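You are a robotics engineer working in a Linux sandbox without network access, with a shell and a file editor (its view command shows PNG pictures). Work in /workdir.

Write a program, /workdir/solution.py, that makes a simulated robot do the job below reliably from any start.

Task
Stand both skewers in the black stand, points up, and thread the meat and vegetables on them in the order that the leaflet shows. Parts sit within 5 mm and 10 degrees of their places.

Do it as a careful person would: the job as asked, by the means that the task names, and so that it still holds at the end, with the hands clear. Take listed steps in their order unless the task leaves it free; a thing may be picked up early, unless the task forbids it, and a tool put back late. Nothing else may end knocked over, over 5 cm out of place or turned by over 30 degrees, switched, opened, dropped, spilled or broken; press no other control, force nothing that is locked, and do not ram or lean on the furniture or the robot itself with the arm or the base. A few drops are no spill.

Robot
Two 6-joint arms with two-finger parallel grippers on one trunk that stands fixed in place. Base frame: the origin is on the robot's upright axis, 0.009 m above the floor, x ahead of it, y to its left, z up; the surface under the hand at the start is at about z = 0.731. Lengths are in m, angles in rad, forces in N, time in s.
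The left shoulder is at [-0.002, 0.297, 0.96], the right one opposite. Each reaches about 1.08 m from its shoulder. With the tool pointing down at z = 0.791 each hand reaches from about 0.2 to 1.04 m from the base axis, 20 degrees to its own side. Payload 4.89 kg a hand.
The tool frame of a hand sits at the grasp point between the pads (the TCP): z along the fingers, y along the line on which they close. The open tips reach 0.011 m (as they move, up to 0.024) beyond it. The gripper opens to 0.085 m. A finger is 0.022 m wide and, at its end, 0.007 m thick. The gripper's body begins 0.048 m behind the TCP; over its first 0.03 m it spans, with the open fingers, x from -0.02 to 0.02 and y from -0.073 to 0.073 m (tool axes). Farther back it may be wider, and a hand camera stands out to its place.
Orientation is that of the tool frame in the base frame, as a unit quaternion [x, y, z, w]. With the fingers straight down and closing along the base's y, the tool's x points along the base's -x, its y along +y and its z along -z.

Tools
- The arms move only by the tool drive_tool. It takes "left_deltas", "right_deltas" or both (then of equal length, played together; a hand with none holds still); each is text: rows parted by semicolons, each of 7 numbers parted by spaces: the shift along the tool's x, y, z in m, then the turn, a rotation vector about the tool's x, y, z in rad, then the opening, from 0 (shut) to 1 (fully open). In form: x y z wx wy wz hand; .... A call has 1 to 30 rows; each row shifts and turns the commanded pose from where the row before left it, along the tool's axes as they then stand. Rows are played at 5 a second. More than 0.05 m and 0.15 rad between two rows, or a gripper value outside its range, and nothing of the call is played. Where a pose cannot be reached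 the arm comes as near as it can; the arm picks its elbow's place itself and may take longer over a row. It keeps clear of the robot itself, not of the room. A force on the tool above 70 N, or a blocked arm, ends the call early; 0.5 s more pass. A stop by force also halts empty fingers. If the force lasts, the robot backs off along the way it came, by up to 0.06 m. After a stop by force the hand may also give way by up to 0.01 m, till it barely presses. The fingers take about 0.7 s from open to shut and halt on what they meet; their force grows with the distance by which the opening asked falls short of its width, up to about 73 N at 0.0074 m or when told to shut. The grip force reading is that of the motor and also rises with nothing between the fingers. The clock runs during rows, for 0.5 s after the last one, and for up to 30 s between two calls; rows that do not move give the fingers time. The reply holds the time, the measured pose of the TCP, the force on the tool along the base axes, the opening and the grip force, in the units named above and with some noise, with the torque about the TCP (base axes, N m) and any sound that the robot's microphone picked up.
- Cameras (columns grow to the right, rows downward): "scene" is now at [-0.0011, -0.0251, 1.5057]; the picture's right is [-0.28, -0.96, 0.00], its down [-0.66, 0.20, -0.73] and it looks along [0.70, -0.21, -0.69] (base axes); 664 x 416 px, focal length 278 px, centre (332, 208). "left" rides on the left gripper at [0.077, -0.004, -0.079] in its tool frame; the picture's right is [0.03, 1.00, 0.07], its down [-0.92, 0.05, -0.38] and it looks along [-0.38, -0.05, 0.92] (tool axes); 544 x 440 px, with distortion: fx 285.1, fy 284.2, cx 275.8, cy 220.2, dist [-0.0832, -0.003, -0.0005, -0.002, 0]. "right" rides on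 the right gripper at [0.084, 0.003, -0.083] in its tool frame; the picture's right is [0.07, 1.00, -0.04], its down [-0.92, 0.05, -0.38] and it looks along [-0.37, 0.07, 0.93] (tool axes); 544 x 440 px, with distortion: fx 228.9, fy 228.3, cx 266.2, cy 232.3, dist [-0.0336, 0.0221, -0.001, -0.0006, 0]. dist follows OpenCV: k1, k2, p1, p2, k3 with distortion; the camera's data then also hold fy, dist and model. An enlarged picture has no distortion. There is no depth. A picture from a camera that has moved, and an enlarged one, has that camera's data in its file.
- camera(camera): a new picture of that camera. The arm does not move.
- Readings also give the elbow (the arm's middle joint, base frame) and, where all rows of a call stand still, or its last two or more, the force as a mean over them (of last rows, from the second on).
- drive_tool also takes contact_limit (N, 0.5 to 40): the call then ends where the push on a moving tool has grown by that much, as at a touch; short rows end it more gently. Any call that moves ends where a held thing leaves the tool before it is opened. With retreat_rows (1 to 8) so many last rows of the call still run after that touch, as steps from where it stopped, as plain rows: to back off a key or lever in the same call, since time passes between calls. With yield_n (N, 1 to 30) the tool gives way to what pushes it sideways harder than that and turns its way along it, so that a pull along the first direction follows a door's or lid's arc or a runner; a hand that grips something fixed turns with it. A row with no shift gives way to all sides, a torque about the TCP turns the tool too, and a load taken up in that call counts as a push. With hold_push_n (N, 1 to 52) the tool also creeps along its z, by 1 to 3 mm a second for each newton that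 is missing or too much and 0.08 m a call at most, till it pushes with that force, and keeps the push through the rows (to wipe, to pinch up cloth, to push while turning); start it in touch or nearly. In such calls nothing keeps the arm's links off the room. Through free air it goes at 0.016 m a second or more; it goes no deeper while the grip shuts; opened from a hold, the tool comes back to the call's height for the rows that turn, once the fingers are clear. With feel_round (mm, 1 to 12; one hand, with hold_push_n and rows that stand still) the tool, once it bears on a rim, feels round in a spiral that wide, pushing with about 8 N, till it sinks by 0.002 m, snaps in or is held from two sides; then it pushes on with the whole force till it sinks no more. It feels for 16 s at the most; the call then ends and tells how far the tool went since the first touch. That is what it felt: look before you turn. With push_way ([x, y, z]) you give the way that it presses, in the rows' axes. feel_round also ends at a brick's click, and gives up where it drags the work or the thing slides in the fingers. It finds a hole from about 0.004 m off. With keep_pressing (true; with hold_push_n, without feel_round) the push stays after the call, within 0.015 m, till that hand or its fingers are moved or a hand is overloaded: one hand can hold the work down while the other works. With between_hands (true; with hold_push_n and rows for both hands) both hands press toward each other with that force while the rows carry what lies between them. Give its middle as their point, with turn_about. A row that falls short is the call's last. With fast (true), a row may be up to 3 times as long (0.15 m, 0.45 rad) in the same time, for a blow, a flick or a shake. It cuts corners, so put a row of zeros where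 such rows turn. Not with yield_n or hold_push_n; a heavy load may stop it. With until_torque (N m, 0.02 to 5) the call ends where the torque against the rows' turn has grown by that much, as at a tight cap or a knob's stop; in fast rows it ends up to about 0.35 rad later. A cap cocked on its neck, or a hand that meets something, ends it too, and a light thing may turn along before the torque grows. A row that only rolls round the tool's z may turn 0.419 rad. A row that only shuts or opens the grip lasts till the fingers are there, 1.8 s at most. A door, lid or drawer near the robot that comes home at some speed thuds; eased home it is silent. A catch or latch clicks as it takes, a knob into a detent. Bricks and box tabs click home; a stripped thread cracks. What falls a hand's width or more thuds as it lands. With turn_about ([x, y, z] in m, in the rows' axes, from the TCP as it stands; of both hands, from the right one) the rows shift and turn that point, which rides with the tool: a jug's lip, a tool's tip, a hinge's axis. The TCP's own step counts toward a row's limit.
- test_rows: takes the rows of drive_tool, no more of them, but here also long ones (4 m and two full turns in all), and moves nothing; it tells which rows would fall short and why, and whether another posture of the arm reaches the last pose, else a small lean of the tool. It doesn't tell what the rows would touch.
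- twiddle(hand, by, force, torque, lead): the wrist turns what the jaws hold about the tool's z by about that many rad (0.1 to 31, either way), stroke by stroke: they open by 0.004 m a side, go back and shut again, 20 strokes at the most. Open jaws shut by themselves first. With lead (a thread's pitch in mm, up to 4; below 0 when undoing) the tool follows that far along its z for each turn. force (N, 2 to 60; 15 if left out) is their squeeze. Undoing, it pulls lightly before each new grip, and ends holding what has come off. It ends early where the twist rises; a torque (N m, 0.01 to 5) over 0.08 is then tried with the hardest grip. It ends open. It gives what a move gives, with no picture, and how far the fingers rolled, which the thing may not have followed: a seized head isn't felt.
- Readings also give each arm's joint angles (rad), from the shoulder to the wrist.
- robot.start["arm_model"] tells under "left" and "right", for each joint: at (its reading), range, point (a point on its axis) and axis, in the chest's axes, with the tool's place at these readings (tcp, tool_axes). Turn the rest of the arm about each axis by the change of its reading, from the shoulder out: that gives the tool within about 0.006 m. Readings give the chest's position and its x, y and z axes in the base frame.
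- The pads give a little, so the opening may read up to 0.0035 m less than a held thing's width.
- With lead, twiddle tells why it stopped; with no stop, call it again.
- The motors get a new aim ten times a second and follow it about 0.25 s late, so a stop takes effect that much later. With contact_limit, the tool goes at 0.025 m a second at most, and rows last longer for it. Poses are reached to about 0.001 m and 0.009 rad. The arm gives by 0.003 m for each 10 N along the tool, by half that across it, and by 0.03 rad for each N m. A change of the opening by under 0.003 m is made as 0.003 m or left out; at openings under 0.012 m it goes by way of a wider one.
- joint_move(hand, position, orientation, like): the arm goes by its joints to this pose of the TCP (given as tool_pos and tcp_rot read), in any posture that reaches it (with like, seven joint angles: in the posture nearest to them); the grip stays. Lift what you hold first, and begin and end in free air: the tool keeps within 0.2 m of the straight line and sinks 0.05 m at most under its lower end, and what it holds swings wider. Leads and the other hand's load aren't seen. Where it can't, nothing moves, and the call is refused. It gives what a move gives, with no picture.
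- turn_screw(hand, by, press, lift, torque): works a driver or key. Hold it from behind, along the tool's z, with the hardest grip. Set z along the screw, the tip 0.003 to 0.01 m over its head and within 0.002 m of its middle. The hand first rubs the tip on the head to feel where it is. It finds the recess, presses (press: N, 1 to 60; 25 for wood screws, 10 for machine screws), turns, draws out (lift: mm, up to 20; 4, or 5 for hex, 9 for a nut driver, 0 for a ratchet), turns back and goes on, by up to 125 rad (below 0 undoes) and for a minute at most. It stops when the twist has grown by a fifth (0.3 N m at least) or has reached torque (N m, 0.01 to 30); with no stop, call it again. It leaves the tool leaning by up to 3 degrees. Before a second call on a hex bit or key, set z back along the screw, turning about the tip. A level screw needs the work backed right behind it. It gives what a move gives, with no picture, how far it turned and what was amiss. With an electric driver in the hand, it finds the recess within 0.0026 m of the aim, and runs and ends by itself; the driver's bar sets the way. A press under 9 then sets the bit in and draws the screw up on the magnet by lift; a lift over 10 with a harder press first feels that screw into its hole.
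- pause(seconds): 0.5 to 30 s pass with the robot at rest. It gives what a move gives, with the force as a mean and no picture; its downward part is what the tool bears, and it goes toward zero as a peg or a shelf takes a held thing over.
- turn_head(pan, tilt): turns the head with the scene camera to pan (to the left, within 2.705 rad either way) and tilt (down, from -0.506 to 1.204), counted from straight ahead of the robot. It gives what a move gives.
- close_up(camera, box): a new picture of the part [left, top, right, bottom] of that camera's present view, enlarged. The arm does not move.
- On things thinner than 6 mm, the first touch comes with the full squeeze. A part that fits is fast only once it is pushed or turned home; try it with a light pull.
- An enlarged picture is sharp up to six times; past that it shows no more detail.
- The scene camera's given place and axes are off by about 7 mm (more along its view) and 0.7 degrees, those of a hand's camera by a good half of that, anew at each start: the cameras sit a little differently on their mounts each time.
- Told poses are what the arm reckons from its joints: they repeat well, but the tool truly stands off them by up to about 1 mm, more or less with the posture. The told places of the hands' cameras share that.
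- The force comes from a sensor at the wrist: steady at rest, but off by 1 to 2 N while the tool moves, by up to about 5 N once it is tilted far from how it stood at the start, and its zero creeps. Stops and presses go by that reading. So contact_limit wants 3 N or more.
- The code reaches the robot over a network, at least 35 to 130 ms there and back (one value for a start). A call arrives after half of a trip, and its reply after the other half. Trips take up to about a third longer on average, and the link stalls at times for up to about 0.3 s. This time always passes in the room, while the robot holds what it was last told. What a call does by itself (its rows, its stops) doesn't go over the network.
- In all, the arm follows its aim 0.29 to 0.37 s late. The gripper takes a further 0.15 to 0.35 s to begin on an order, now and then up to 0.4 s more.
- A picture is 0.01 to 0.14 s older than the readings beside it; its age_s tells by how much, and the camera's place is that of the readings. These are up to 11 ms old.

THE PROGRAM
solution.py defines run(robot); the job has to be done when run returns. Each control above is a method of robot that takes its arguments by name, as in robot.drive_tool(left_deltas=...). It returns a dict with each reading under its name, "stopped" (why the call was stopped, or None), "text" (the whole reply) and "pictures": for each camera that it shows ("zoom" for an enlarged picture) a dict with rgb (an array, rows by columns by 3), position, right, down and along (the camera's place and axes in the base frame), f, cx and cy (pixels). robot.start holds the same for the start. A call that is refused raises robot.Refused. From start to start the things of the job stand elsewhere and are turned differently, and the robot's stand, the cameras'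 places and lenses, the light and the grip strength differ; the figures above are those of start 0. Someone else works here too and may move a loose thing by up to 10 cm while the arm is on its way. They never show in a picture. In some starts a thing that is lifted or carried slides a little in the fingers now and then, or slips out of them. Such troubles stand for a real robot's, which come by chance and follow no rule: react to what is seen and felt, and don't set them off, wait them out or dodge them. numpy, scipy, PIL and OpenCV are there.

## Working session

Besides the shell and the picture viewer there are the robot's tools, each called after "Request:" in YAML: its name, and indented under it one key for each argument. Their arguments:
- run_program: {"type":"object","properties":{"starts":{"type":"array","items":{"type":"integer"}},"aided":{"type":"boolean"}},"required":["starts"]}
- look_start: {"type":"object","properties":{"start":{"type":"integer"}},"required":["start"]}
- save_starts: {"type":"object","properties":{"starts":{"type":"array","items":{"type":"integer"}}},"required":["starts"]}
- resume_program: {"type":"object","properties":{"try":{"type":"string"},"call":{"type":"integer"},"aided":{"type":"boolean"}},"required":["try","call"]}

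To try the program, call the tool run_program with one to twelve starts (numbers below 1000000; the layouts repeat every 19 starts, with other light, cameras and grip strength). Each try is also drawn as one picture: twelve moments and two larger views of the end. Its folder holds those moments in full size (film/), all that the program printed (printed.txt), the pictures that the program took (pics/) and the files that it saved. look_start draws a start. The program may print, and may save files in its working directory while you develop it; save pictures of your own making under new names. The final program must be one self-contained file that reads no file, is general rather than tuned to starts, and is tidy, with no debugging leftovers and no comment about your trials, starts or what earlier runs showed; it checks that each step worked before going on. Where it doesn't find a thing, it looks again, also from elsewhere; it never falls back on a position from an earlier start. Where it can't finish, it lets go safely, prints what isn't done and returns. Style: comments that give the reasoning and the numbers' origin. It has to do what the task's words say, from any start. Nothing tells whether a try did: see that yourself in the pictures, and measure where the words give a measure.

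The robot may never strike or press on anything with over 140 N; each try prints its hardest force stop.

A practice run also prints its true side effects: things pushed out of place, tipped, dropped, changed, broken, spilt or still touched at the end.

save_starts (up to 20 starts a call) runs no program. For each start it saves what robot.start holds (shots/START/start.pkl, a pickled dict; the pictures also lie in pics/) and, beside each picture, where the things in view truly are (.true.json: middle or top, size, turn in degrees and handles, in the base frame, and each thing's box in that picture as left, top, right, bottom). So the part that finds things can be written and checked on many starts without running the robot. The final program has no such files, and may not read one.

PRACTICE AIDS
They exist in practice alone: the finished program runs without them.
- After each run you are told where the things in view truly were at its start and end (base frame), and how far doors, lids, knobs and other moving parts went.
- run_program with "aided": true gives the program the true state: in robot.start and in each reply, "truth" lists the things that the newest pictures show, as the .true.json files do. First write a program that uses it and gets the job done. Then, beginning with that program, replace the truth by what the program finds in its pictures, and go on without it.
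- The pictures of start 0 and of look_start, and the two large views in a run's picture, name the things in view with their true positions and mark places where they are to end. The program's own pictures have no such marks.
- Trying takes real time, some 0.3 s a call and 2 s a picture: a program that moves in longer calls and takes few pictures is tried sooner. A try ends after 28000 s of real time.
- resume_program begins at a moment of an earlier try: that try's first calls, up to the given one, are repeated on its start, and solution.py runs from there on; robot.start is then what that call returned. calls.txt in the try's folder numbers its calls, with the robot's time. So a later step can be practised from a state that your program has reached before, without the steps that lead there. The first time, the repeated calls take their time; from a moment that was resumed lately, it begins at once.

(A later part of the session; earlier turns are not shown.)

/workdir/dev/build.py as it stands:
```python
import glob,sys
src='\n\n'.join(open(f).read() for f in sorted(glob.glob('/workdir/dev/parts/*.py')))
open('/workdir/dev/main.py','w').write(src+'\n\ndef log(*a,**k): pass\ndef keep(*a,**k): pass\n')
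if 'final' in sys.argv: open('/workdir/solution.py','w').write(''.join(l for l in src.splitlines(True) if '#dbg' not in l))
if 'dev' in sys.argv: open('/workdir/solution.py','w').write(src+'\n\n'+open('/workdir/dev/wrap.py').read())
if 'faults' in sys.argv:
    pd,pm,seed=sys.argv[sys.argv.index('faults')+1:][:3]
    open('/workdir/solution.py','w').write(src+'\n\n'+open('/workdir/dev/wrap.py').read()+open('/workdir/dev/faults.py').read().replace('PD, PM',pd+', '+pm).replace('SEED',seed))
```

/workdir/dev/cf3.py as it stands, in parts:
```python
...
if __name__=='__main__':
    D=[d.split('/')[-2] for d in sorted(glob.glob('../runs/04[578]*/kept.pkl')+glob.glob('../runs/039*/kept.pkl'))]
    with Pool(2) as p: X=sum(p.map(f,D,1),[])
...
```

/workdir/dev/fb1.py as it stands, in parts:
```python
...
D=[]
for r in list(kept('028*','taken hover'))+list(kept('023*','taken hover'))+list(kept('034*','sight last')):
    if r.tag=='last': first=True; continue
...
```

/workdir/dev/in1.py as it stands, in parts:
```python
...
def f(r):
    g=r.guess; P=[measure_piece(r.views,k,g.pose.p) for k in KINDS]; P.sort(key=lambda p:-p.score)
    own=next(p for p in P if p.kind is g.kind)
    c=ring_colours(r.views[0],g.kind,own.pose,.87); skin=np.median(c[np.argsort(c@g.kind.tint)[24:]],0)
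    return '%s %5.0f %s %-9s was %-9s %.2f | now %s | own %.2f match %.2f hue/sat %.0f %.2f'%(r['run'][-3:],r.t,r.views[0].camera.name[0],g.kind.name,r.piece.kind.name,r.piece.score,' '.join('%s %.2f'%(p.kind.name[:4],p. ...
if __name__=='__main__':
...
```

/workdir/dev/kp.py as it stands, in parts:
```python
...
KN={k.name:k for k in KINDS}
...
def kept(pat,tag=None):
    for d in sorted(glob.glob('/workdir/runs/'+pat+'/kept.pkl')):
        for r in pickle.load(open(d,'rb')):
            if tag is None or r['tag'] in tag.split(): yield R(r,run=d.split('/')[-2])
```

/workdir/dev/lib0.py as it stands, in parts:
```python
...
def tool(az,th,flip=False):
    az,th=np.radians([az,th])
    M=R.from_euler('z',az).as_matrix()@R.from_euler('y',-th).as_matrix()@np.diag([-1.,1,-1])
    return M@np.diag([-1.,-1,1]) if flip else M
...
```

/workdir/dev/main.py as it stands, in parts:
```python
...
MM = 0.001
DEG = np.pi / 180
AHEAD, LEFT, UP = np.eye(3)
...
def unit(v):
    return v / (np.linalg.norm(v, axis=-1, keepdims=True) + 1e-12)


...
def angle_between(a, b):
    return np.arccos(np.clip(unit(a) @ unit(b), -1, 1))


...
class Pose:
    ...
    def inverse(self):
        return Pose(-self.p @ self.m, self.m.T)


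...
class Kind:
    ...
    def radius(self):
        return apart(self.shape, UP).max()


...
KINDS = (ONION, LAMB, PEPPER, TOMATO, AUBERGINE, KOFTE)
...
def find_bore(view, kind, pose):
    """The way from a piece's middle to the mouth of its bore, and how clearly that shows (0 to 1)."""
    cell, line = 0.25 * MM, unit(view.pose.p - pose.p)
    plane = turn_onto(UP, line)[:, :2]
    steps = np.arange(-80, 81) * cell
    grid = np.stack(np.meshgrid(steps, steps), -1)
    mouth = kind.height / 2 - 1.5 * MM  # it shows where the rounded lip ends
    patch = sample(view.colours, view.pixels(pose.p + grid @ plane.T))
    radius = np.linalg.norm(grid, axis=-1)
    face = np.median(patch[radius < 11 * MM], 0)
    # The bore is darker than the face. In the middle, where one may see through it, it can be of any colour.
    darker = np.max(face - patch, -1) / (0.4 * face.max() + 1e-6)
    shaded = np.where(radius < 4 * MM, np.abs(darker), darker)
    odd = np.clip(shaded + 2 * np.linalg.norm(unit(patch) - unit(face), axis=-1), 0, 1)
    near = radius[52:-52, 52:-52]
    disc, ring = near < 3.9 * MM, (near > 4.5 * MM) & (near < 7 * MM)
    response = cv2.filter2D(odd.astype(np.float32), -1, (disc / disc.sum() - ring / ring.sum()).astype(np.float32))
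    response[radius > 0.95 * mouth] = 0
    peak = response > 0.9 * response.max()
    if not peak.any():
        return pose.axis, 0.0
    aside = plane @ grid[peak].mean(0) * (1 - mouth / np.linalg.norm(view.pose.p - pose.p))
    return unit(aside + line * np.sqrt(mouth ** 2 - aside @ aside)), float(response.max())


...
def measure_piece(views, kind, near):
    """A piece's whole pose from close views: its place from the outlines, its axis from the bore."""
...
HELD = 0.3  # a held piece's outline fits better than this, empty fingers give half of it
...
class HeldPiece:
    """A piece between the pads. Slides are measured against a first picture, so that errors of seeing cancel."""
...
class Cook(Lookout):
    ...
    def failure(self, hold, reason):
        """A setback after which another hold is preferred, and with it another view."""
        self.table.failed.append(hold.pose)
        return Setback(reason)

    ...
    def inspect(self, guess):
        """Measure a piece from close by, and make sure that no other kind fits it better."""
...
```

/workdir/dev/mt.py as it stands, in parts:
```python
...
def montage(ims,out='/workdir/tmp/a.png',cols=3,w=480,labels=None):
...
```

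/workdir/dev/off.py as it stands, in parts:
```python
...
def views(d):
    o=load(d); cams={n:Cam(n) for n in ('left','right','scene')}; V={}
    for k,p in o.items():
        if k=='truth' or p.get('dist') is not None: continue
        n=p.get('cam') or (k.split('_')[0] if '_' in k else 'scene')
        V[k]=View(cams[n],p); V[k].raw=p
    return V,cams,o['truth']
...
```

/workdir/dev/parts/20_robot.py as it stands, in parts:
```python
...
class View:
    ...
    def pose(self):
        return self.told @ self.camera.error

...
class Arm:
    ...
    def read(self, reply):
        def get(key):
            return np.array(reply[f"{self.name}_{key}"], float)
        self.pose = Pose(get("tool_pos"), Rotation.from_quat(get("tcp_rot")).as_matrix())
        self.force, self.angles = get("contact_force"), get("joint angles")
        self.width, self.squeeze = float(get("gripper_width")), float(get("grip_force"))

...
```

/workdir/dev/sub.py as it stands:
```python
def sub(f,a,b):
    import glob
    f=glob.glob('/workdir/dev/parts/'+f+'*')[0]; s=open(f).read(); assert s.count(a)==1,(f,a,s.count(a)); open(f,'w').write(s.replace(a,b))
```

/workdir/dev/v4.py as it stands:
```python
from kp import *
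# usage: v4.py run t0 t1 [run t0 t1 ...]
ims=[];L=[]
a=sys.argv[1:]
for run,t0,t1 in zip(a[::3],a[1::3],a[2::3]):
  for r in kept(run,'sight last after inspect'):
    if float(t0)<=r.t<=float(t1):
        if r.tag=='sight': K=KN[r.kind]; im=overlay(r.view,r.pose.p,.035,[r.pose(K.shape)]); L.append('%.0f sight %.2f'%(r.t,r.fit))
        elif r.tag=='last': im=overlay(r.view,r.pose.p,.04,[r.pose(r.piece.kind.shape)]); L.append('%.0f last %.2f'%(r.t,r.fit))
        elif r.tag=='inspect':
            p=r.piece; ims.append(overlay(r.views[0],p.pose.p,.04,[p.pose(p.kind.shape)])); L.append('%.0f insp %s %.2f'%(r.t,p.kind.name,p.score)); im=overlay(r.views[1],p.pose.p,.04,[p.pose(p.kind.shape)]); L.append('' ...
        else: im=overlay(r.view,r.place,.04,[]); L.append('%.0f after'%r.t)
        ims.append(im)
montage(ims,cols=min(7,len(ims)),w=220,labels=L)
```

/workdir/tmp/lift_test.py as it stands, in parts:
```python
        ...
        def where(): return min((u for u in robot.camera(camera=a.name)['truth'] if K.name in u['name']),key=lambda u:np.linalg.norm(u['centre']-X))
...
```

```bash
cd /workdir/dev; cat > e2.py <<'E'
from sub import sub
sub('15','(-46, -3), (0.03, 0.22)','(-48, 2), (0.03, 0.24)')
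sub('15','(-14, 15), (0.17, 0.33)','(-14, 20), (0.16, 0.37)')
sub('15','(68, 120), (0.1, 0.35)','(66, 120), (0.1, 0.42)')
sub('15','(-16, 24), (0.37, 1)','(-16, 24), (0.33, 1)')
sub('15','(1, 26), (0.12, 0.27)','(-1, 31), (0.11, 0.28)')
E
python e2.py; python build.py dev
awk '$1>=850 && $1<=1130' ../runs/048_start612/log.txt | grep -v "  feel\|  pinch\|stand by\| stack " | cut -c1-170; echo; awk '$1>=1660 && $1<=1800' ../runs/048_start612/log.txt | grep -v "  feel\|stand by\| stack " | cut -c1-170 | awk 'NR<8 || NR%6==0 || /!/'; python v4.py 048_start612 850 1130 048_start612 1660 1900
```

```text
 889.0 pinched 0.22 0.5 1.56 0.5 
 889.0   sight 0.789 [ 0.2 -0.4 -2.2] 
 891.3   sight 0.787 [ 0.2 -0.4 -2.2] 
 891.3 in hand [ 0.     0.026 -0.003] -13.9 1.5 
 901.8 ! SETBACK thread_next (0) the pepper did not come up with the fingers 
 924.5 inspect pepper 0.932 pepper 0.67 [-0.048 -0.036  0.998] 
 935.0 last look right 3.11 -97.4 0.797 [-0.818 -0.891  0.   ] 
 995.4 pinched 0.22 0.5 1.56 0 
 995.4   sight 0.765 [ 0.  -0.7 -2.2] 
 997.6   sight 0.795 [ 0.2 -0.3 -2.2] 
 997.6 in hand [ 0.008  0.379 -0.045] -14.3 1.7 
1008.1 ! SETBACK thread_next (0) the pepper did not come up with the fingers 
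1103.4 inspect pepper 0.934 pepper 0.664 [-0.044 -0.04   0.998] 
1110.2 last look right 3.83 21.6 0.808 [0.116 0.272 0.   ] 

1660.7   pinch -0.86 -0.999 0.1 
1665.3   pinch -0.98 -0.999 0 
1669.9   pinch -1.1 -0.999 0.1 
1674.7   pinch -1.22 -0.999 0 
1679.5   pinch -1.34 -1.7 0 
1684.1   pinch -1.46 -1.7 0.1 
1688.7   pinch -1.58 -1.7 0.1 
1712.1   pinch -2.18 -1.7 0.05 
1740.5   pinch -2.9 -3 0.1 
1769.7   pinch -3.62 -3.7 0.05 
1786.7 ! SETBACK thread_next (1) the fingers closed on nothing 
```

View /workdir/tmp/a.png

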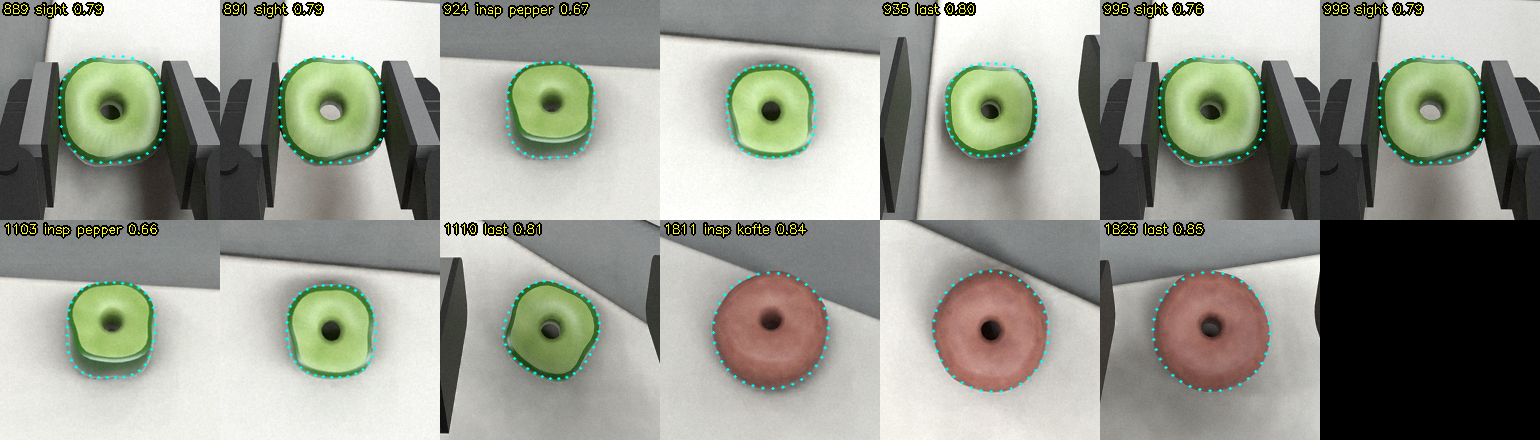

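```bash
cd /workdir/dev; cat > bo1.py <<'E'
from kp import *
import inspect,main
src=inspect.getsource(main.find_bore).replace("    peak = response >","    D.update(patch=patch,odd=odd,response=response)\n    peak = response >").replace("    aside = plane","    D['c']=grid[peak].mean(0)\n    aside = plane")
D={}; exec(src)
ims=[];L=[]
a=sys.argv[1:]
for run,t0,t1 in zip(a[::3],a[1::3],a[2::3]):
  for r in kept(run,'sight'):
    if float(t0)<=r.t<=float(t1):
        w,c=find_bore(r.view,KN[r.kind],r.pose)
        im=np.ascontiguousarray(np.clip(D['patch'][...,::-1]*200,0,255).astype(np.uint8)); cv2.circle(im,tuple(np.rint(D['c']/.25e-3+80).astype(int).tolist()),16,(0,0,255),1)
        ims+= [im,cv2.cvtColor((D['odd']*255).astype(np.uint8),cv2.COLOR_GRAY2BGR)]; L+=['%.0f %.2f'%(r.t,c),str((w@r.pose.m).round(2))]
montage(ims,cols=8,w=190,labels=L)
E
python bo1.py 048_start612 850 1300;  awk '$1>=700 && $1<=1060' ../runs/048_start613/log.txt | grep -v "  feel\|  pinch\|stand by\| stack " | cut -c1-170; awk '$1>=1500 && $1<=1600' ../runs/048_start612/log.txt | grep -v "  feel\|  pinch\|stand by\| stack " | cut -c1-170; python - <<'E'
from kp import *
for r in kept('048_start612','last inspect'):
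    if 1500<r.t<1900: print(r.t,r.tag,r.piece.pose.p*1000)
E
```

```text
 787.4 pinched 0.1 0.3 1.7 0.3 
 787.4   sight 0.612 [ 4.2  0.6 -9.2] 
 787.4 ! SETBACK thread_next (0) the lamb is not well between the fingers 
 809.1 inspect lamb 0.828 lamb 0.795 [-0.011 -0.039  0.999] 
 822.9 last look right 3.8 0.875 0.833 [-1.9  0.4  0. ] 
 927.2 pinched 0.22 0.3 1.76 0.9 
 927.2   sight 0.657 [ 4.4  0.1 -9.5] 
 927.2 ! SETBACK thread_next (0) the lamb is not well between the fingers 
1024.0 inspect lamb 0.853 lamb 0.767 [ 0.347 -0.063  0.936] 
1031.7 last look left 12.3 -61.2 0.741 [-0.474  0.52   0.   ] 
1501.2 seated [-0.458 -1.101  0.236] [1.  1.7 1.2] 2.1 
1521.2 inspect kofte 0.92 kofte 0.793 [ 0.014 -0.025  1.   ] 
1532.9 last look right 0.262 5 0.806 [ 0.109 -0.334  0.   ] 
1521.2 inspect [780.93 -18.75 758.64]
1532.9 last [780.93 -18.75 758.08]
1811.3 inspect [874.98  -4.25 759.  ]
1823.1 last [874.98  -4.25 758.08]
```

View /workdir/tmp/a.png

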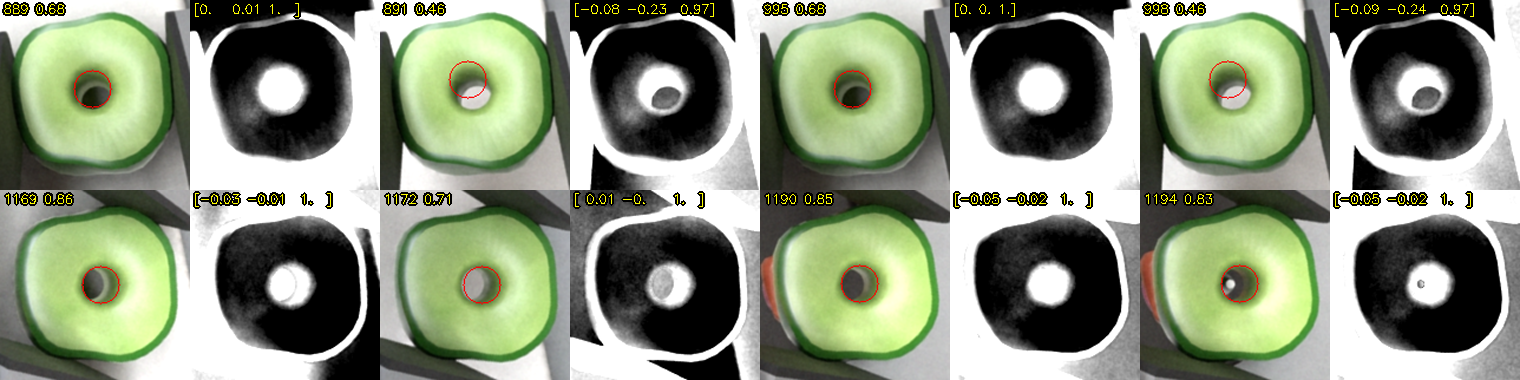

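```bash
cd /workdir/dev; python v4.py 048_start613 600 1200; cat hs.py; ls -la *.pkl
```

```text
# replay of HeldPiece on kept sights: reports slides that the truth does not show, and the reverse
from kp import *
import os,sys,main,types
from multiprocessing import Pool
def runone(d):
    K=[R(r) for r in pickle.load(open(d,'rb')) if r['tag'] in('sight','last')]; O=[]; h=None; new=False
    for r in K:
        if r.tag=='last': new=True; h=None; continue
        cam=types.SimpleNamespace(look=lambda *a,r=r:r.view,mount=r.tool.inverse()@r.view.pose)
        T=[t for t in r.view.truth or [] if r['kind'] in t['name']]
        tp=min((r.tool.inverse()(t['centre']) for t in T),key=np.linalg.norm) if T else None
        if new:
            new=False; arm=types.SimpleNamespace(pose=r.tool,camera=cam,squeeze=0); t0=tp
            try: h=HeldPiece(types.SimpleNamespace(arm=arm),KN[r['kind']],r.tool@r.grip); O.append(None)
            except Setback as e: O.append((d[8:20],round(r.t),r['kind'],'first',None if tp is None else ((tp-r.grip.p)/MM).round(1)))
        elif h:
            arm.pose,arm.camera=r.tool,cam
            try: s=h.has_slid()
            except Setback: s='gone'
            true=None if tp is None or t0 is None else np.linalg.norm(tp-t0)/MM
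            O.append((d[8:20],round(r.t),r['kind'],s,true and round(true,1)) if true is not None and bool(s)!=(true>4) else None)
            if s: t0=tp
    return O
if __name__=='__main__':
    with Pool(2) as p: O=sum(p.map(runone,sorted(sum((glob.glob('../runs/'+x+'/kept.pkl') for x in sys.argv[1:]),[]))),[])
    print(len(O)); [print(o) for o in O if o]
-rw-r--r-- 1 agent agent      4799 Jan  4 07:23 cal.pkl
-rw-r--r-- 1 agent agent     20890 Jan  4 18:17 casts.pkl
-rw-r--r-- 1 agent agent     50915 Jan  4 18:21 cf1.pkl
-rw-r--r-- 1 agent agent     55186 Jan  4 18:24 cf3.pkl
-rw-r--r-- 1 agent agent    181301 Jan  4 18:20 hs2.pkl
-rw-r--r-- 1 agent agent  27742489 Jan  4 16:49 ly.pkl
-rw-r--r-- 1 agent agent 300005282 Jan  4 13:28 sights.pkl
-rw-r--r-- 1 agent agent 190092160 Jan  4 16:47 sk14.pkl
-rw-r--r-- 1 agent agent 311917811 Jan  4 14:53 ska.pkl
-rw-r--r-- 1 agent agent  62282473 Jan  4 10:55 skc.pkl
-rw-r--r-- 1 agent agent  73379182 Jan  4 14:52 skd.pkl
-rw-r--r-- 1 agent agent 145990984 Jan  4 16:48 st5.pkl
-rw-r--r-- 1 agent agent 213322338 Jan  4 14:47 stacks.pkl
-rw-r--r-- 1 agent agent 134427386 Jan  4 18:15 wb.pkl
-rw-r--r-- 1 agent agent   1167006 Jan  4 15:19 yw.pkl
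```

View /workdir/tmp/a.png

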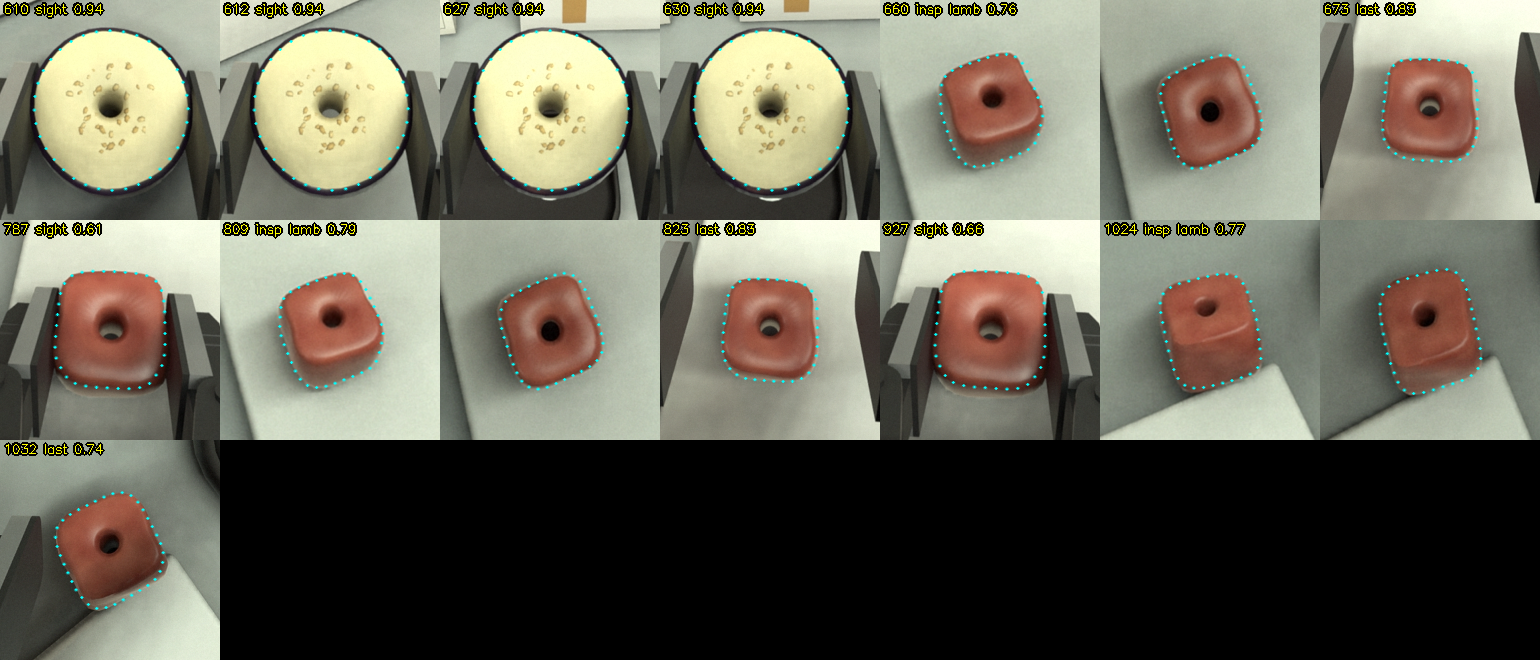

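```bash
cd /workdir/dev; rm -f ska.pkl skc.pkl skd.pkl stacks.pkl sights.pkl wb.pkl; cat > bo2.py <<'E'
from kp import *
import inspect,main,os
from multiprocessing import Pool
base=inspect.getsource(main.find_bore)
def variant(code):
    g=dict(vars(main)); exec(base.replace("    near = radius[52","    "+code+"\n    near = radius[52"),g); return g['find_bore']
def closing(n): return "odd=cv2.morphologyEx(np.float32(odd),cv2.MORPH_CLOSE,cv2.getStructuringElement(cv2.MORPH_ELLIPSE,(%d,%d)))"%(n,n)
VAR={'now':main.find_bore,'c17':variant(closing(17)),'c25':variant(closing(25)),'c31':variant(closing(31)),
     'fill':variant("import scipy.ndimage as ni; odd=np.maximum(odd,ni.binary_fill_holes((odd>.7)&(radius<11*MM))&(odd<=.7))")}
def f(d):
    O=[]; first=None
    for r in kept(d,'sight last'):
        if r.tag=='last': first=None; continue
        if r.fit<HELD: continue
        W={n:fb(r.view,KN[r.kind],r.pose)[0]@r.tool.m for n,fb in VAR.items()}
        T=[t for t in r.view.truth or [] if r['kind'] in t['name']]
        tl=min(T,key=lambda t:np.linalg.norm(t['centre']-r.pose.p)).get('tilt') if T else None
        p=r.tool.inverse()(r.pose.p)
        if first is None: first=W; p0=p; O.append(('first',d,r.t,r.kind,(r.tool@r.grip).inverse()(r.pose.p)/MM,r.fit,{n:angle_between(w,r.grip.axis)/DEG for n,w in W.items()}))
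        else: O.append(('next',d,r.t,r.kind,np.linalg.norm(p-p0)/MM,tl,{n:np.arcsin(np.cross(first[n],W[n])[1])/DEG for n in W}))
    return O
if __name__=='__main__':
    D=[d.split('/')[-2] for d in sorted(glob.glob('../runs/04[578]*/kept.pkl')+glob.glob('../runs/039*/kept.pkl'))]
    with Pool(2) as p: X=sum(p.map(f,D,1),[])
    pickle.dump(X,open('bo2.pkl','wb'))
    for k in KINDS:
        A=np.array([[abs(v) for v in x[6].values()] for x in X if x[0]=='next' and x[3]==k.name and x[4]<2])
        F=np.array([np.hypot(*x[4][:2]) for x in X if x[0]=='first' and x[3]==k.name])
        print(k.name,len(A),'p90',np.percentile(A,90,0).round(1),'p99',np.percentile(A,99,0).round(1),'max',A.max(0).round(1),'| first',np.sort(F)[-6:].round(1))
    for x in X:
        if x[0]=='next' and max(map(abs,x[6].values()))>9: print(x[1][-3:],round(x[2]),x[3],round(x[4],1),x[5],np.array(list(x[6].values())).round(0))
E
time OMP_NUM_THREADS=1 timeout 570 python bo2.py
```

```text
onion 141 p90 [ 1.4 44.4 46.3 33.5  1.4] p99 [ 2.2 46.6 50.5 48.2  2.2] max [ 3.6 47.2 52.3 48.6  4. ] | first [0.8 0.8 0.9 0.9 1.  1.7]
lamb 276 p90 [2.6 1.9 1.8 1.8 2.4] p99 [5.4 3.7 3.7 3.1 3.9] max [6.4 4.4 4.4 4.4 4.9] | first [2.4 2.5 2.5 3.7 4.3 4.4]
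pepper 143 p90 [4.2 3.8 3.1 3.5 4.1] p99 [12.4  9.7  5.7  5.9 11.8] max [14.3 11.2  6.   6.3 14.3] | first [0.9 1.  1.  1.2 1.2 1.5]
tomato 279 p90 [1.6 1.6 1.6 1.8 1.6] p99 [ 3.5 10.3 13.9 13.8  3.5] max [ 4.5 16.7 15.  16.4  4.5] | first [0.9 0.9 0.9 0.9 1.  1. ]
aubergine 288 p90 [ 1.8  3.  14.7 29.2  1.8] p99 [ 3.   6.  27.4 59.   2.9] max [ 4.   7.7 28.5 62.5  4. ] | first [2.2 2.2 2.5 2.6 2.9 3.2]
kofte 287 p90 [3.1 1.5 1.2 1.2 1.7] p99 [5.7 3.5 2.4 2.3 4.6] max [12.4 12.5 12.5 12.  12.4] | first [1.2 1.2 1.2 1.4 1.6 1.6]
106 338 onion 0.7 0 [ 0. 45. 47. 44.  0.]
106 342 onion 0.2 0 [ 1. 45. 46. 42.  1.]
106 490 aubergine 0.3 0 [  1.  -0.  12. -16.   1.]
106 494 aubergine 0.4 0 [  1.   0.  12. -14.   1.]
203 367 onion 0.2 0 [ 0. 43. 47. 28.  0.]
203 371 onion 0.5 0 [ 0. 43. 47. 27.  0.]
203 887 pepper 0.3 0 [-9. -6. -1. -1. -9.]
302 380 onion 0.6 0 [ -0.  -4. -14. -21.  -0.]
302 547 aubergine 0.2 0 [-0. -0.  0. 10. -0.]
302 558 aubergine 0.4 0 [  1.  -0.   0. -21.   1.]
302 562 aubergine 0.3 0 [  1.  -0.   0. -27.   1.]
302 1241 aubergine 0.2 0 [ 0.  1.  2. 13.  0.]
302 1793 tomato 0.3 0 [ 1. -0. 14. 16.  1.]
302 1797 tomato 0.4 0 [ 0. -1. 14. 16.  0.]
303 1588 tomato 0.3 0 [  1.   3.  -9. -13.   1.]
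311 360 onion 0.4 0 [ 1. 41. 33.  5.  1.]
311 364 onion 0.2 0 [ 1. 40. 32.  5.  1.]
311 591 aubergine 0.0 0 [ 1. -0. 13.  5.  1.]
311 595 aubergine 0.2 0 [ 1. -0. 15.  6.  1.]
311 1184 aubergine 0.3 0 [ 1. -2.  9. 22.  1.]
311 1188 aubergine 0.2 0 [ 1. -3.  8. 21.  1.]
318 372 onion 0.6 0 [-2. 41. 41. 45. -2.]
318 376 onion 0.3 0 [-1. 43. 43. 46. -1.]
318 555 aubergine 0.1 0 [ 1. -2.  2. 26.  1.]
318 559 aubergine 0.6 0 [ 1. -1.  3. 29.  1.]
401 394 onion 0.1 None [ -0.   0.  -0. -23.  -0.]
401 404 onion 0.3 0 [ 0. 45.  6. -3.  0.]
401 408 onion 0.2 0 [-0. 46.  5. -3. -0.]
402 357 onion 0.4 0 [ 1. -2. 44. -2.  1.]
402 361 onion 0.6 0 [ 1. -2. 43. -1.  1.]
402 518 aubergine 0.1 0 [-0.  1. 15.  0. -0.]
402 1153 aubergine 0.3 0 [ 0.  3. -5. 31.  0.]
402 1166 aubergine 0.3 0 [ 1.  5. -6. 39.  1.]
402 1170 aubergine 0.2 0 [ 2.  5. -6. 38.  2.]
403 343 onion 0.2 0 [ 2. 40. 33.  5.  2.]
403 347 onion 0.1 0 [ 1. 40. 33.  1.  1.]
403 481 aubergine 0.2 0 [ 1. -0.  9. 16.  1.]
403 485 aubergine 0.1 0 [ 1. -1. 10. 14.  1.]
403 1000 aubergine 0.4 0 [ 1. -0. 23. 46.  1.]
403 1004 aubergine 0.2 0 [ 1. -0. 24. 42.  1.]
404 330 onion 0.5 0 [ -0. -18.   0. -21.  -0.]
404 340 onion 0.4 0 [ 2. 24. 44. 14.  2.]
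404 344 onion 0.4 0 [ 2. 24. 44. 14.  2.]
404 530 aubergine 0.0 0 [ 2.  4.  2. 18.  2.]
404 534 aubergine 0.3 0 [ 2.  4.  2. 18.  2.]
405 353 onion 0.4 0 [ 1. 42. 45. 42.  1.]
405 357 onion 0.4 0 [ 2. 43. 46. 43.  2.]
405 1036 aubergine 0.4 0 [-0.  2. -4. 12. -0.]
405 1047 aubergine 0.3 0 [ 1.  3. 26. 49.  1.]
405 1051 aubergine 0.3 0 [ 1.  3. 26. 50.  1.]
406 314 onion 0.4 0 [ 1. 40. 43. 30.  1.]
406 318 onion 0.2 0 [ 1. 39. 43. 30.  1.]
406 508 aubergine 0.2 0 [ 1. -0.  9. -8.  1.]
406 512 aubergine 0.3 0 [  1.  -0.  10. -11.   1.]
494 474 aubergine 0.2 0 [ 1.  3. 22.  8.  1.]
494 477 aubergine 0.1 0 [ 1.  2. -0. 14.  1.]
494 1131 aubergine 0.3 0 [ 1. -0. 11. 59.  1.]
494 1135 aubergine 0.2 0 [ 1. -0. 11. 63.  1.]
495 354 onion 0.2 0 [ -0.  -2.  -9. -49.  -0.]
495 368 onion 0.4 0 [ -0.   2. -16. -16.  -0.]
495 372 onion 0.4 0 [ -1.   0. -40. -16.  -1.]
497 348 onion 0.4 0 [ 1. -2. 38.  6.  1.]
497 352 onion 0.4 0 [ 1. -2. 38.  4.  1.]
497 508 aubergine 0.5 0 [  1.   3. -15.  -3.   1.]
497 512 aubergine 0.4 0 [  1.   0. -13.  -0.   1.]
497 1122 aubergine 0.5 0 [ 1.  1.  2. 23.  1.]
497 1125 aubergine 0.3 0 [ 1.  2.  2. 28.  1.]
499 343 onion 0.1 0 [ 1. 46. 45. -2.  1.]
499 347 onion 0.2 0 [ 1. 46. 47. -2.  1.]
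499 484 aubergine 0.7 0 [ -0.   2.  -1. -12.  -0.]
499 497 aubergine 0.6 0 [  2.   3.   1. -14.   2.]
499 501 aubergine 0.5 0 [  3.   4.  -4. -13.   3.]
499 1097 aubergine 0.1 0 [  2.   4. -24.  24.   2.]
499 1100 aubergine 0.5 0 [  2.   3. -25.  26.   2.]
501 371 onion 0.1 0 [ 0. 41. 19.  5.  0.]
501 375 onion 0.2 0 [ 0. 41. 19.  4.  0.]
501 1312 aubergine 0.3 0 [ 0. -1.  8. 14.  0.]
502 506 aubergine 0.2 0 [ 2.  3. -0. 54.  2.]
502 510 aubergine 0.3 0 [ 2.  3. -0. 54.  2.]
505 362 onion 0.1 0 [ 1. 44. 49. 43.  1.]
505 366 onion 0.1 0 [ 1. 44. 49. 43.  1.]
505 513 aubergine 0.3 0 [-0. -4. 18. 22. -0.]
505 527 aubergine 0.3 0 [ 1. -3. 28. 40.  1.]
505 531 aubergine 0.2 0 [ 1. -3. 28. 35.  1.]
505 1864 tomato 0.4 0 [ 1. 10. -0.  2.  1.]
508 345 onion 0.2 0 [-1. 42. 48.  5. -1.]
508 348 onion 0.5 0 [-0. 42. 48. -1. -1.]
508 1025 aubergine 0.1 0 [-0.  0.  3. 12. -0.]
508 1039 aubergine 0.3 0 [ 1. -3. 11. 59.  1.]
508 1043 aubergine 0.3 0 [ 1. -2. 11. 45.  1.]
509 366 onion 0.1 0 [ -0. -25.  -2. -29.  -0.]
509 381 onion 0.1 0 [ 1. 14. 38. 16.  1.]
509 385 onion 0.2 0 [ 1. 15. 38. 14.  1.]
509 524 aubergine 0.1 0 [  1.   1.   8. -10.   1.]
509 529 aubergine 0.2 0 [  1.   1.  10. -11.   1.]
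510 359 onion 0.3 0 [ 0. 46. 48. 49.  0.]
510 363 onion 0.1 0 [ 0. 45. 48. 48.  0.]
510 483 aubergine 0.6 0 [ 1. -0.  9. -3.  1.]
510 486 aubergine 0.5 0 [ 1. -0.  9. 13.  1.]
510 1082 aubergine 0.3 0 [  1.   4.  -1. -11.   1.]
510 1086 aubergine 0.2 0 [  2.   5.  -0. -12.   2.]
511 322 onion 0.4 0 [ -0.  -2. -28. -40.  -0.]
511 336 onion 0.4 0 [ 0. -0. 16.  1.  0.]
511 340 onion 0.0 0 [ 0.  1. 18.  0.  1.]
511 458 aubergine 0.2 0 [ 1.  0. 26.  1.  1.]
511 462 aubergine 0.4 0 [ 1.  0. 27.  3.  1.]
511 1066 aubergine 0.1 0 [ -0.  -0.  -4. -13.  -0.]
511 1080 aubergine 0.3 0 [  1.  -1.  -5. -18.   1.]
511 1084 aubergine 0.1 0 [  1.  -1.  -1. -11.   1.]
600 426 onion 0.3 None [-0. 46.  5. -0. -0.]
600 430 onion 0.5 None [ 0. 47.  6. -0.  1.]
600 610 aubergine 0.2 None [-0. -0.  8. 20. -0.]
600 627 aubergine 0.3 None [ 1.  0. 11.  7.  1.]
600 1194 pepper 5.1 None [ -9.  -9. -10. -10. -10.]
600 2201 tomato 0.1 None [ -1. -10.  -9.  -5.  -1.]
600 2217 tomato 0.4 None [  3.  -8. -13.  -7.   3.]
600 2416 tomato 0.2 None [  1. -10. -15. -14.   1.]
600 2420 tomato 0.2 None [  0.   1. -14. -14.   0.]
601 357 onion 0.5 None [ 1. 42. 46. 28.  1.]
601 361 onion 0.4 None [ 1. 42. 46. 27.  1.]
601 528 aubergine 0.5 None [ 1.  1.  7. 11.  1.]
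601 532 aubergine 0.3 None [ 1.  1.  7. 10.  1.]
602 422 onion 0.1 None [ 1. 45. 46. 24.  1.]
602 427 onion 0.1 None [ 1. 44. 46. 24.  1.]
602 1460 aubergine 0.4 None [  1.   3. -11.   9.   1.]
602 1932 kofte 1.1 None [12. 13. 12. 12. 12.]
603 328 onion 0.4 None [ -0.  -0.  -2. -11.  -0.]
603 342 onion 0.5 None [-2. 39. 39.  4. -2.]
603 346 onion 0.6 None [-2. 40. 40.  3. -2.]
604 306 onion 0.4 None [ -1. -42.  -3. -16.  -1.]
604 321 onion 0.4 None [ 1. -2. 34. 23.  1.]
604 325 onion 0.3 None [ 1. -1. 35. 21.  0.]
604 494 aubergine 0.8 None [ 3.  2. 24. 43.  3.]
604 497 aubergine 0.4 None [ 4.  2. 23. 39.  4.]
604 1074 aubergine 0.4 None [  1.   2.  15. -11.   1.]
604 1078 aubergine 0.1 None [ 1.  2. 15. -9.  1.]
605 351 onion 0.5 None [-0. 47. 28.  5. -0.]
605 354 onion 0.4 None [-0. 46.  3. 11. -0.]
605 530 aubergine 0.0 None [ 1. -0.  1. 26.  2.]
605 533 aubergine 0.4 None [ 2. -0.  0. 27.  2.]
605 1325 aubergine 0.4 None [-0. -0. -2.  9. -0.]
605 1339 aubergine 0.2 None [ 2. -1. -2. 29.  2.]
605 1343 aubergine 0.2 None [ 2. -1. -3. 19.  2.]
606 349 onion 0.1 None [  0.  -4.  -9. -19.   0.]
606 526 aubergine 0.3 None [ 2.  0. 20.  5.  2.]
606 530 aubergine 0.3 None [  1.   1.  18. -11.   1.]
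606 1172 aubergine 0.4 None [ 0. -1.  2. 15.  0.]
607 408 onion 0.2 None [ -0.   0.  -5. -12.  -0.]
607 412 onion 0.4 None [ -0.   1.  -4. -14.  -0.]
607 605 aubergine 0.3 None [ 1.  0. 11.  7.  1.]
607 609 aubergine 0.3 None [ 1. -0. 11.  7.  1.]
608 500 aubergine 0.3 None [ -0.  -1. -22.  -0.  -0.]
608 512 aubergine 0.2 None [  1.  -1. -12.  14.   1.]
608 517 aubergine 0.5 None [  1.  -1. -22.   8.   1.]
608 969 pepper 0.5 None [-10.  -8.  -2.  -1.  -1.]
608 1125 aubergine 0.5 None [ 1.  0.  7. 41.  1.]
608 1129 aubergine 0.3 None [ 1.  1.  8. 27.  1.]
608 1550 tomato 0.1 None [ -0.   1. -13. -13.  -0.]
609 476 aubergine 0.2 None [ 1.  2. -2. 16.  1.]
609 480 aubergine 0.2 None [ 1.  2. -2. 12.  1.]
610 343 onion 0.2 None [ -0.  -0.  -0. -33.  -0.]
610 356 onion 0.4 None [-0. 44.  3. -4. -0.]
610 360 onion 0.3 None [-0. 44.  2. -4. -0.]
611 327 onion 0.2 None [-0.  0.  0. 31. -0.]
611 342 onion 0.1 None [ 1. 38. 41. 31.  1.]
611 346 onion 0.3 None [ 1. 37. 39. 33.  1.]
611 1086 aubergine 0.2 None [  2.   3. -13.  35.   2.]
611 1090 aubergine 0.2 None [  2.   3. -12.  36.   2.]
612 328 onion 0.2 None [ 2. 40. 41. 33.  2.]
612 332 onion 0.4 None [ 2. 40. 41. 33.  2.]
612 491 aubergine 0.5 None [ 1.  0.  2. 60.  1.]
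612 495 aubergine 0.1 None [ 1.  1.  2. 60.  1.]
612 891 pepper 0.0 None [-14. -11.  -2.  -2. -14.]
612 998 pepper 0.4 None [-14. -11.  -3.  -3. -14.]
612 1342 aubergine 0.2 None [ -0.   0. -21. -45.  -0.]
612 1357 aubergine 0.2 None [  1.  -1.  14. -12.   1.]
612 1361 aubergine 0.1 None [ 1. -1. 15.  0.  1.]
613 403 onion 0.3 None [ -1.  -6. -29. -18.  -1.]
613 630 aubergine 0.4 None [ 1.  3.  1. 19.  1.]
614 350 onion 0.2 None [ -4.  -4.  -3. -46.  -4.]
614 365 onion 0.2 None [ 0. 39. 38.  3. -0.]
614 369 onion 0.1 None [ 0. 39. 38.  2. -0.]
614 498 aubergine 0.3 None [ 1.  2. 21. 24.  1.]
614 502 aubergine 0.3 None [ 2.  2. 27. 30.  2.]
614 1107 aubergine 0.2 None [ 0. -0. 11.  1.  0.]
614 1111 aubergine 0.3 None [ 0. -1. 17. -1.  0.]
615 352 onion 0.3 None [ 1. 41. 17.  5.  1.]
615 356 onion 0.5 None [ 1. 41. 18.  5.  1.]
615 528 aubergine 0.2 None [-0.  0.  3. 22. -0.]
615 1111 aubergine 0.3 None [ -0.   0. -10.   3.  -0.]
615 1125 aubergine 0.3 None [ 1. -0. -4. 14.  0.]
615 1129 aubergine 0.1 None [ 0. -0. -4. 18.  0.]
616 598 aubergine 0.5 None [ 2.  8.  7. 53.  2.]
616 602 aubergine 0.1 None [ 2.  7.  7. 53.  2.]
616 1883 tomato 0.4 None [-0. 10.  1.  1. -0.]
616 1896 tomato 0.2 None [ 1. 17.  3.  3.  1.]
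616 1900 tomato 0.1 None [ 1. 16.  8.  4.  1.]
616 2084 tomato 0.4 None [  2.  -6. -13. -13.   2.]
616 2088 tomato 0.3 None [  3.  -0. -13. -14.   3.]
618 362 onion 0.5 None [  0.   1.  -1. -10.   0.]
618 1006 aubergine 0.3 None [ 0.  0. 13.  2.  0.]
618 1020 aubergine 0.2 None [ 2.  4. 21. 16.  2.]
618 1024 aubergine 0.3 None [ 2.  4. 20. 14.  2.]
619 356 onion 0.8 None [ 0. 43. 47. 24.  0.]
619 359 onion 0.7 None [-0. 42. 46. 23. -0.]
619 541 aubergine 0.1 None [ 1. -0. -0. 33.  1.]
619 545 aubergine 0.1 None [ 1.  0. -0. 20.  1.]
620 349 onion 0.3 None [ 1. 44. 52.  3.  1.]
620 353 onion 0.2 None [ 1. 44. 51.  0.  1.]
620 487 aubergine 0.4 None [-0. -2. 12.  0. -0.]
620 505 aubergine 0.3 None [ 0. -2. -0. 33.  0.]
629 345 onion 0.6 None [ 0. 44. 37. 30.  0.]
629 349 onion 0.5 None [ 0. 44. 23. 26.  0.]
648 364 onion 0.2 None [ 1. 43. 45. 36.  1.]
648 368 onion 0.4 None [ 1. 43. 43. 30.  1.]
real	0m40.012s
user	1m14.664s
sys	0m3.176s
```

```bash
cd /workdir/dev; python - <<'E'
s=open('bo2.py').read()
a=s.index("VAR={"); b=s.index("def f(d)")
s=s[:a]+'''def weight(w):
    g=dict(vars(main)); exec(base.replace("shaded + 2 * np.linalg","shaded + %s * np.linalg"%w),g); return g['find_bore']
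VAR={'now':main.find_bore,'w3':weight(3),'w4':weight(4),'mid':weight("np.where(radius<4*MM,4,2)"),'mid5':weight("np.where(radius<5*MM,3.5,2)")}
'''+s[b:]
s=s[:s.index("    for x in X:\n")]
s=s.replace("'| first',np.sort(F)[-6:].round(1))","'| abs',np.percentile([list(x[6].values()) for x in X if x[0]=='first' and x[3]==k.name],100,0).round(1))")
open('bo2.py','w').write(s)
E
OMP_NUM_THREADS=1 timeout 570 python bo2.py
```

```text
onion 141 p90 [1.4 1.3 1.3 1.4 1.3] p99 [2.2 2.1 2.1 2.1 2.1] max [3.6 3.6 3.  3.  3.1] | abs [2.9 2.9 2.7 2.9 2.9]
lamb 276 p90 [2.6 2.4 2.9 1.9 2.1] p99 [5.4 4.3 5.  4.1 4.1] max [6.4 4.7 5.4 4.8 4.8] | abs [7.5 7.8 9.  7.7 7.8]
pepper 143 p90 [4.2 4.2 4.2 3.4 4.1] p99 [12.4 10.4  8.   6.7  8.5] max [14.3 12.3  9.3  7.5  9.6] | abs [8.6 8.4 7.8 8.9 8.3]
tomato 279 p90 [1.6 1.8 2.1 1.7 1.9] p99 [3.5 5.4 7.9 4.4 4.9] max [ 4.5 19.2 32.2  5.7  6.3] | abs [ 5.2  5.7 12.9  6.   6.5]
aubergine 288 p90 [1.8 1.9 1.9 1.7 1.8] p99 [3.  3.  3.4 2.9 3. ] max [4.  3.6 4.1 3.2 3.3] | abs [4.9 5.  5.4 5.4 5.5]
kofte 287 p90 [3.1 2.4 2.2 1.7 1.9] p99 [5.7 4.9 3.8 2.7 3.3] max [12.4 13.  14.4 11.9 11.1] | abs [4.6 4.7 4.9 4.4 4.5]
```

```bash
cd /workdir/dev; cat > bo3.py <<'E'
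from bo2 import *
FB=[VAR['now'],VAR['mid']]
def g(d):
    O=[]
    for r in kept(d,'inspect'):
        if r.piece.kind is r.guess.kind and r.piece.score>.5:
            P=[]
            for fb in FB: main.find_bore=fb; P.append(measure_piece(r.views,r.piece.kind,r.guess.pose.p))
            T=[t for t in r.views[1].truth or [] if r.piece.kind.name in t['name']]
            tl=min(T,key=lambda t:np.linalg.norm(t['centre']-r.piece.pose.p)).get('tilt') if T else None
            O.append((d[-3:],round(r.t),r.piece.kind.name,tl,*[angle_between(p.pose.axis,UP)/DEG for p in P],angle_between(P[0].pose.axis,P[1].pose.axis)/DEG))
    return O
if __name__=='__main__':
    D=[d.split('/')[-2] for d in sorted(glob.glob('../runs/04[5678]*/kept.pkl')+glob.glob('../runs/039*/kept.pkl'))]
    with Pool(2) as p: X=sum(p.map(g,D,1),[])
    for k in KINDS:
        A=np.array([[abs(min(x[3],180-x[3])-min(a,180-a)) for a in x[4:6]] for x in X if x[2]==k.name and x[3] is not None])
        print(k.name,len(A),np.percentile(A,90,0),A.max(0),'diff',np.sort([x[6] for x in X if x[2]==k.name])[-4:])
    for x in X:
        if x[6]>4: print(x)
E
OMP_NUM_THREADS=1 timeout 570 python bo3.py
```

```text
onion 32 [2.28 2.2 ] [4.  3.9] diff [0.41 0.42 0.42 0.43]
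lamb 63 [2.58 2.41] [2.76 2.9 ] diff [1.16 1.18 1.22 3.05]
pepper 36 [3.95 3.97] [6. 6.] diff [1.07 1.07 1.21 1.76]
tomato 62 [1.55 1.8 ] [2.5  2.59] diff [0.43 0.47 0.51 0.53]
aubergine 62 [4.66 4.63] [5.52 5.61] diff [0.48 0.58 0.62 0.71]
kofte 63 [2.17 2.14] [2.9  2.86] diff [0.29 0.29 0.29 0.34]
```

```bash
cd /workdir/dev; cat > e3.py <<'E'
from sub import sub
sub('50','''    shaded = np.where(radius < 4 * MM, np.abs(darker), darker)
    odd = np.clip(shaded + 2 * np.linalg.norm(unit(patch) - unit(face), axis=-1), 0, 1)
''','''    tinted = 2 * np.linalg.norm(unit(patch) - unit(face), axis=-1)
    odd = np.clip(np.where(radius < 4 * MM, np.abs(darker) + 2 * tinted, darker + tinted), 0, 1)
''')
sub('80','''        load = HeldPiece(hold, kind, pose)
        with contextlib''','''        try:
            load = HeldPiece(hold, kind, pose)
        except Setback as trouble:
            raise self.failure(hold, trouble) from None
        with contextlib''')
E
python e3.py; python build.py dev; cat ly.py; for r in 047_start600 048_start619; do grep -n "pepper\|detour" ../runs/$r/log.txt | cut -c1-150; done; python v4.py 047_start600 900 1400
```

```text
from kp import *
import os
from multiprocessing import Pool
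def load(d):
    return [dict(r,run=d.split('/')[-2]) for r in pickle.load(open(d,'rb')) if r['tag'] in('inspect','last') and abs(r['piece']['pose']['m'][2,2])<.3]
if not os.path.exists('ly.pkl'):
    with Pool(2) as p: C=sum(p.map(load,sorted(glob.glob('../runs/03[4-9]*/kept.pkl')+glob.glob('../runs/0[4-9]*/kept.pkl'))),[])
    pickle.dump(C,open('ly.pkl','wb'))
C=[R(r) for r in pickle.load(open('ly.pkl','rb'))]
for r in C:
    p=r.piece;k=p.kind
    if not k.square or p.score<.4: continue
    V=r.views if r.tag=='inspect' else [r.view]
    S=[close_sight(v,k,p.pose.p) for v in V]
    F=[fit_outline(k.shape,Pose(p.pose.p,p.pose.m@s),S,(1,1,1,0,0,1) if len(V)>1 else SLIDE,3*MM if len(V)>1 else 6*MM)[1] for s in spins(90,15)]
    print(r['run'],round(r.t),r.tag,k.name,np.round(F,2))
284:1092.1 inspect pepper 0.841 pepper 0.872 [ 0.964 -0.265  0.   ] 
316:1199.4 ! SETBACK thread_next (0) the pepper did not come up with the fingers 
320:1223.0 inspect pepper 0.841 pepper 0.868 [ 0.97  -0.245  0.   ] 
296:1021.1 inspect pepper 0.901 pepper 0.829 [ 0.968 -0.253  0.   ] 
```

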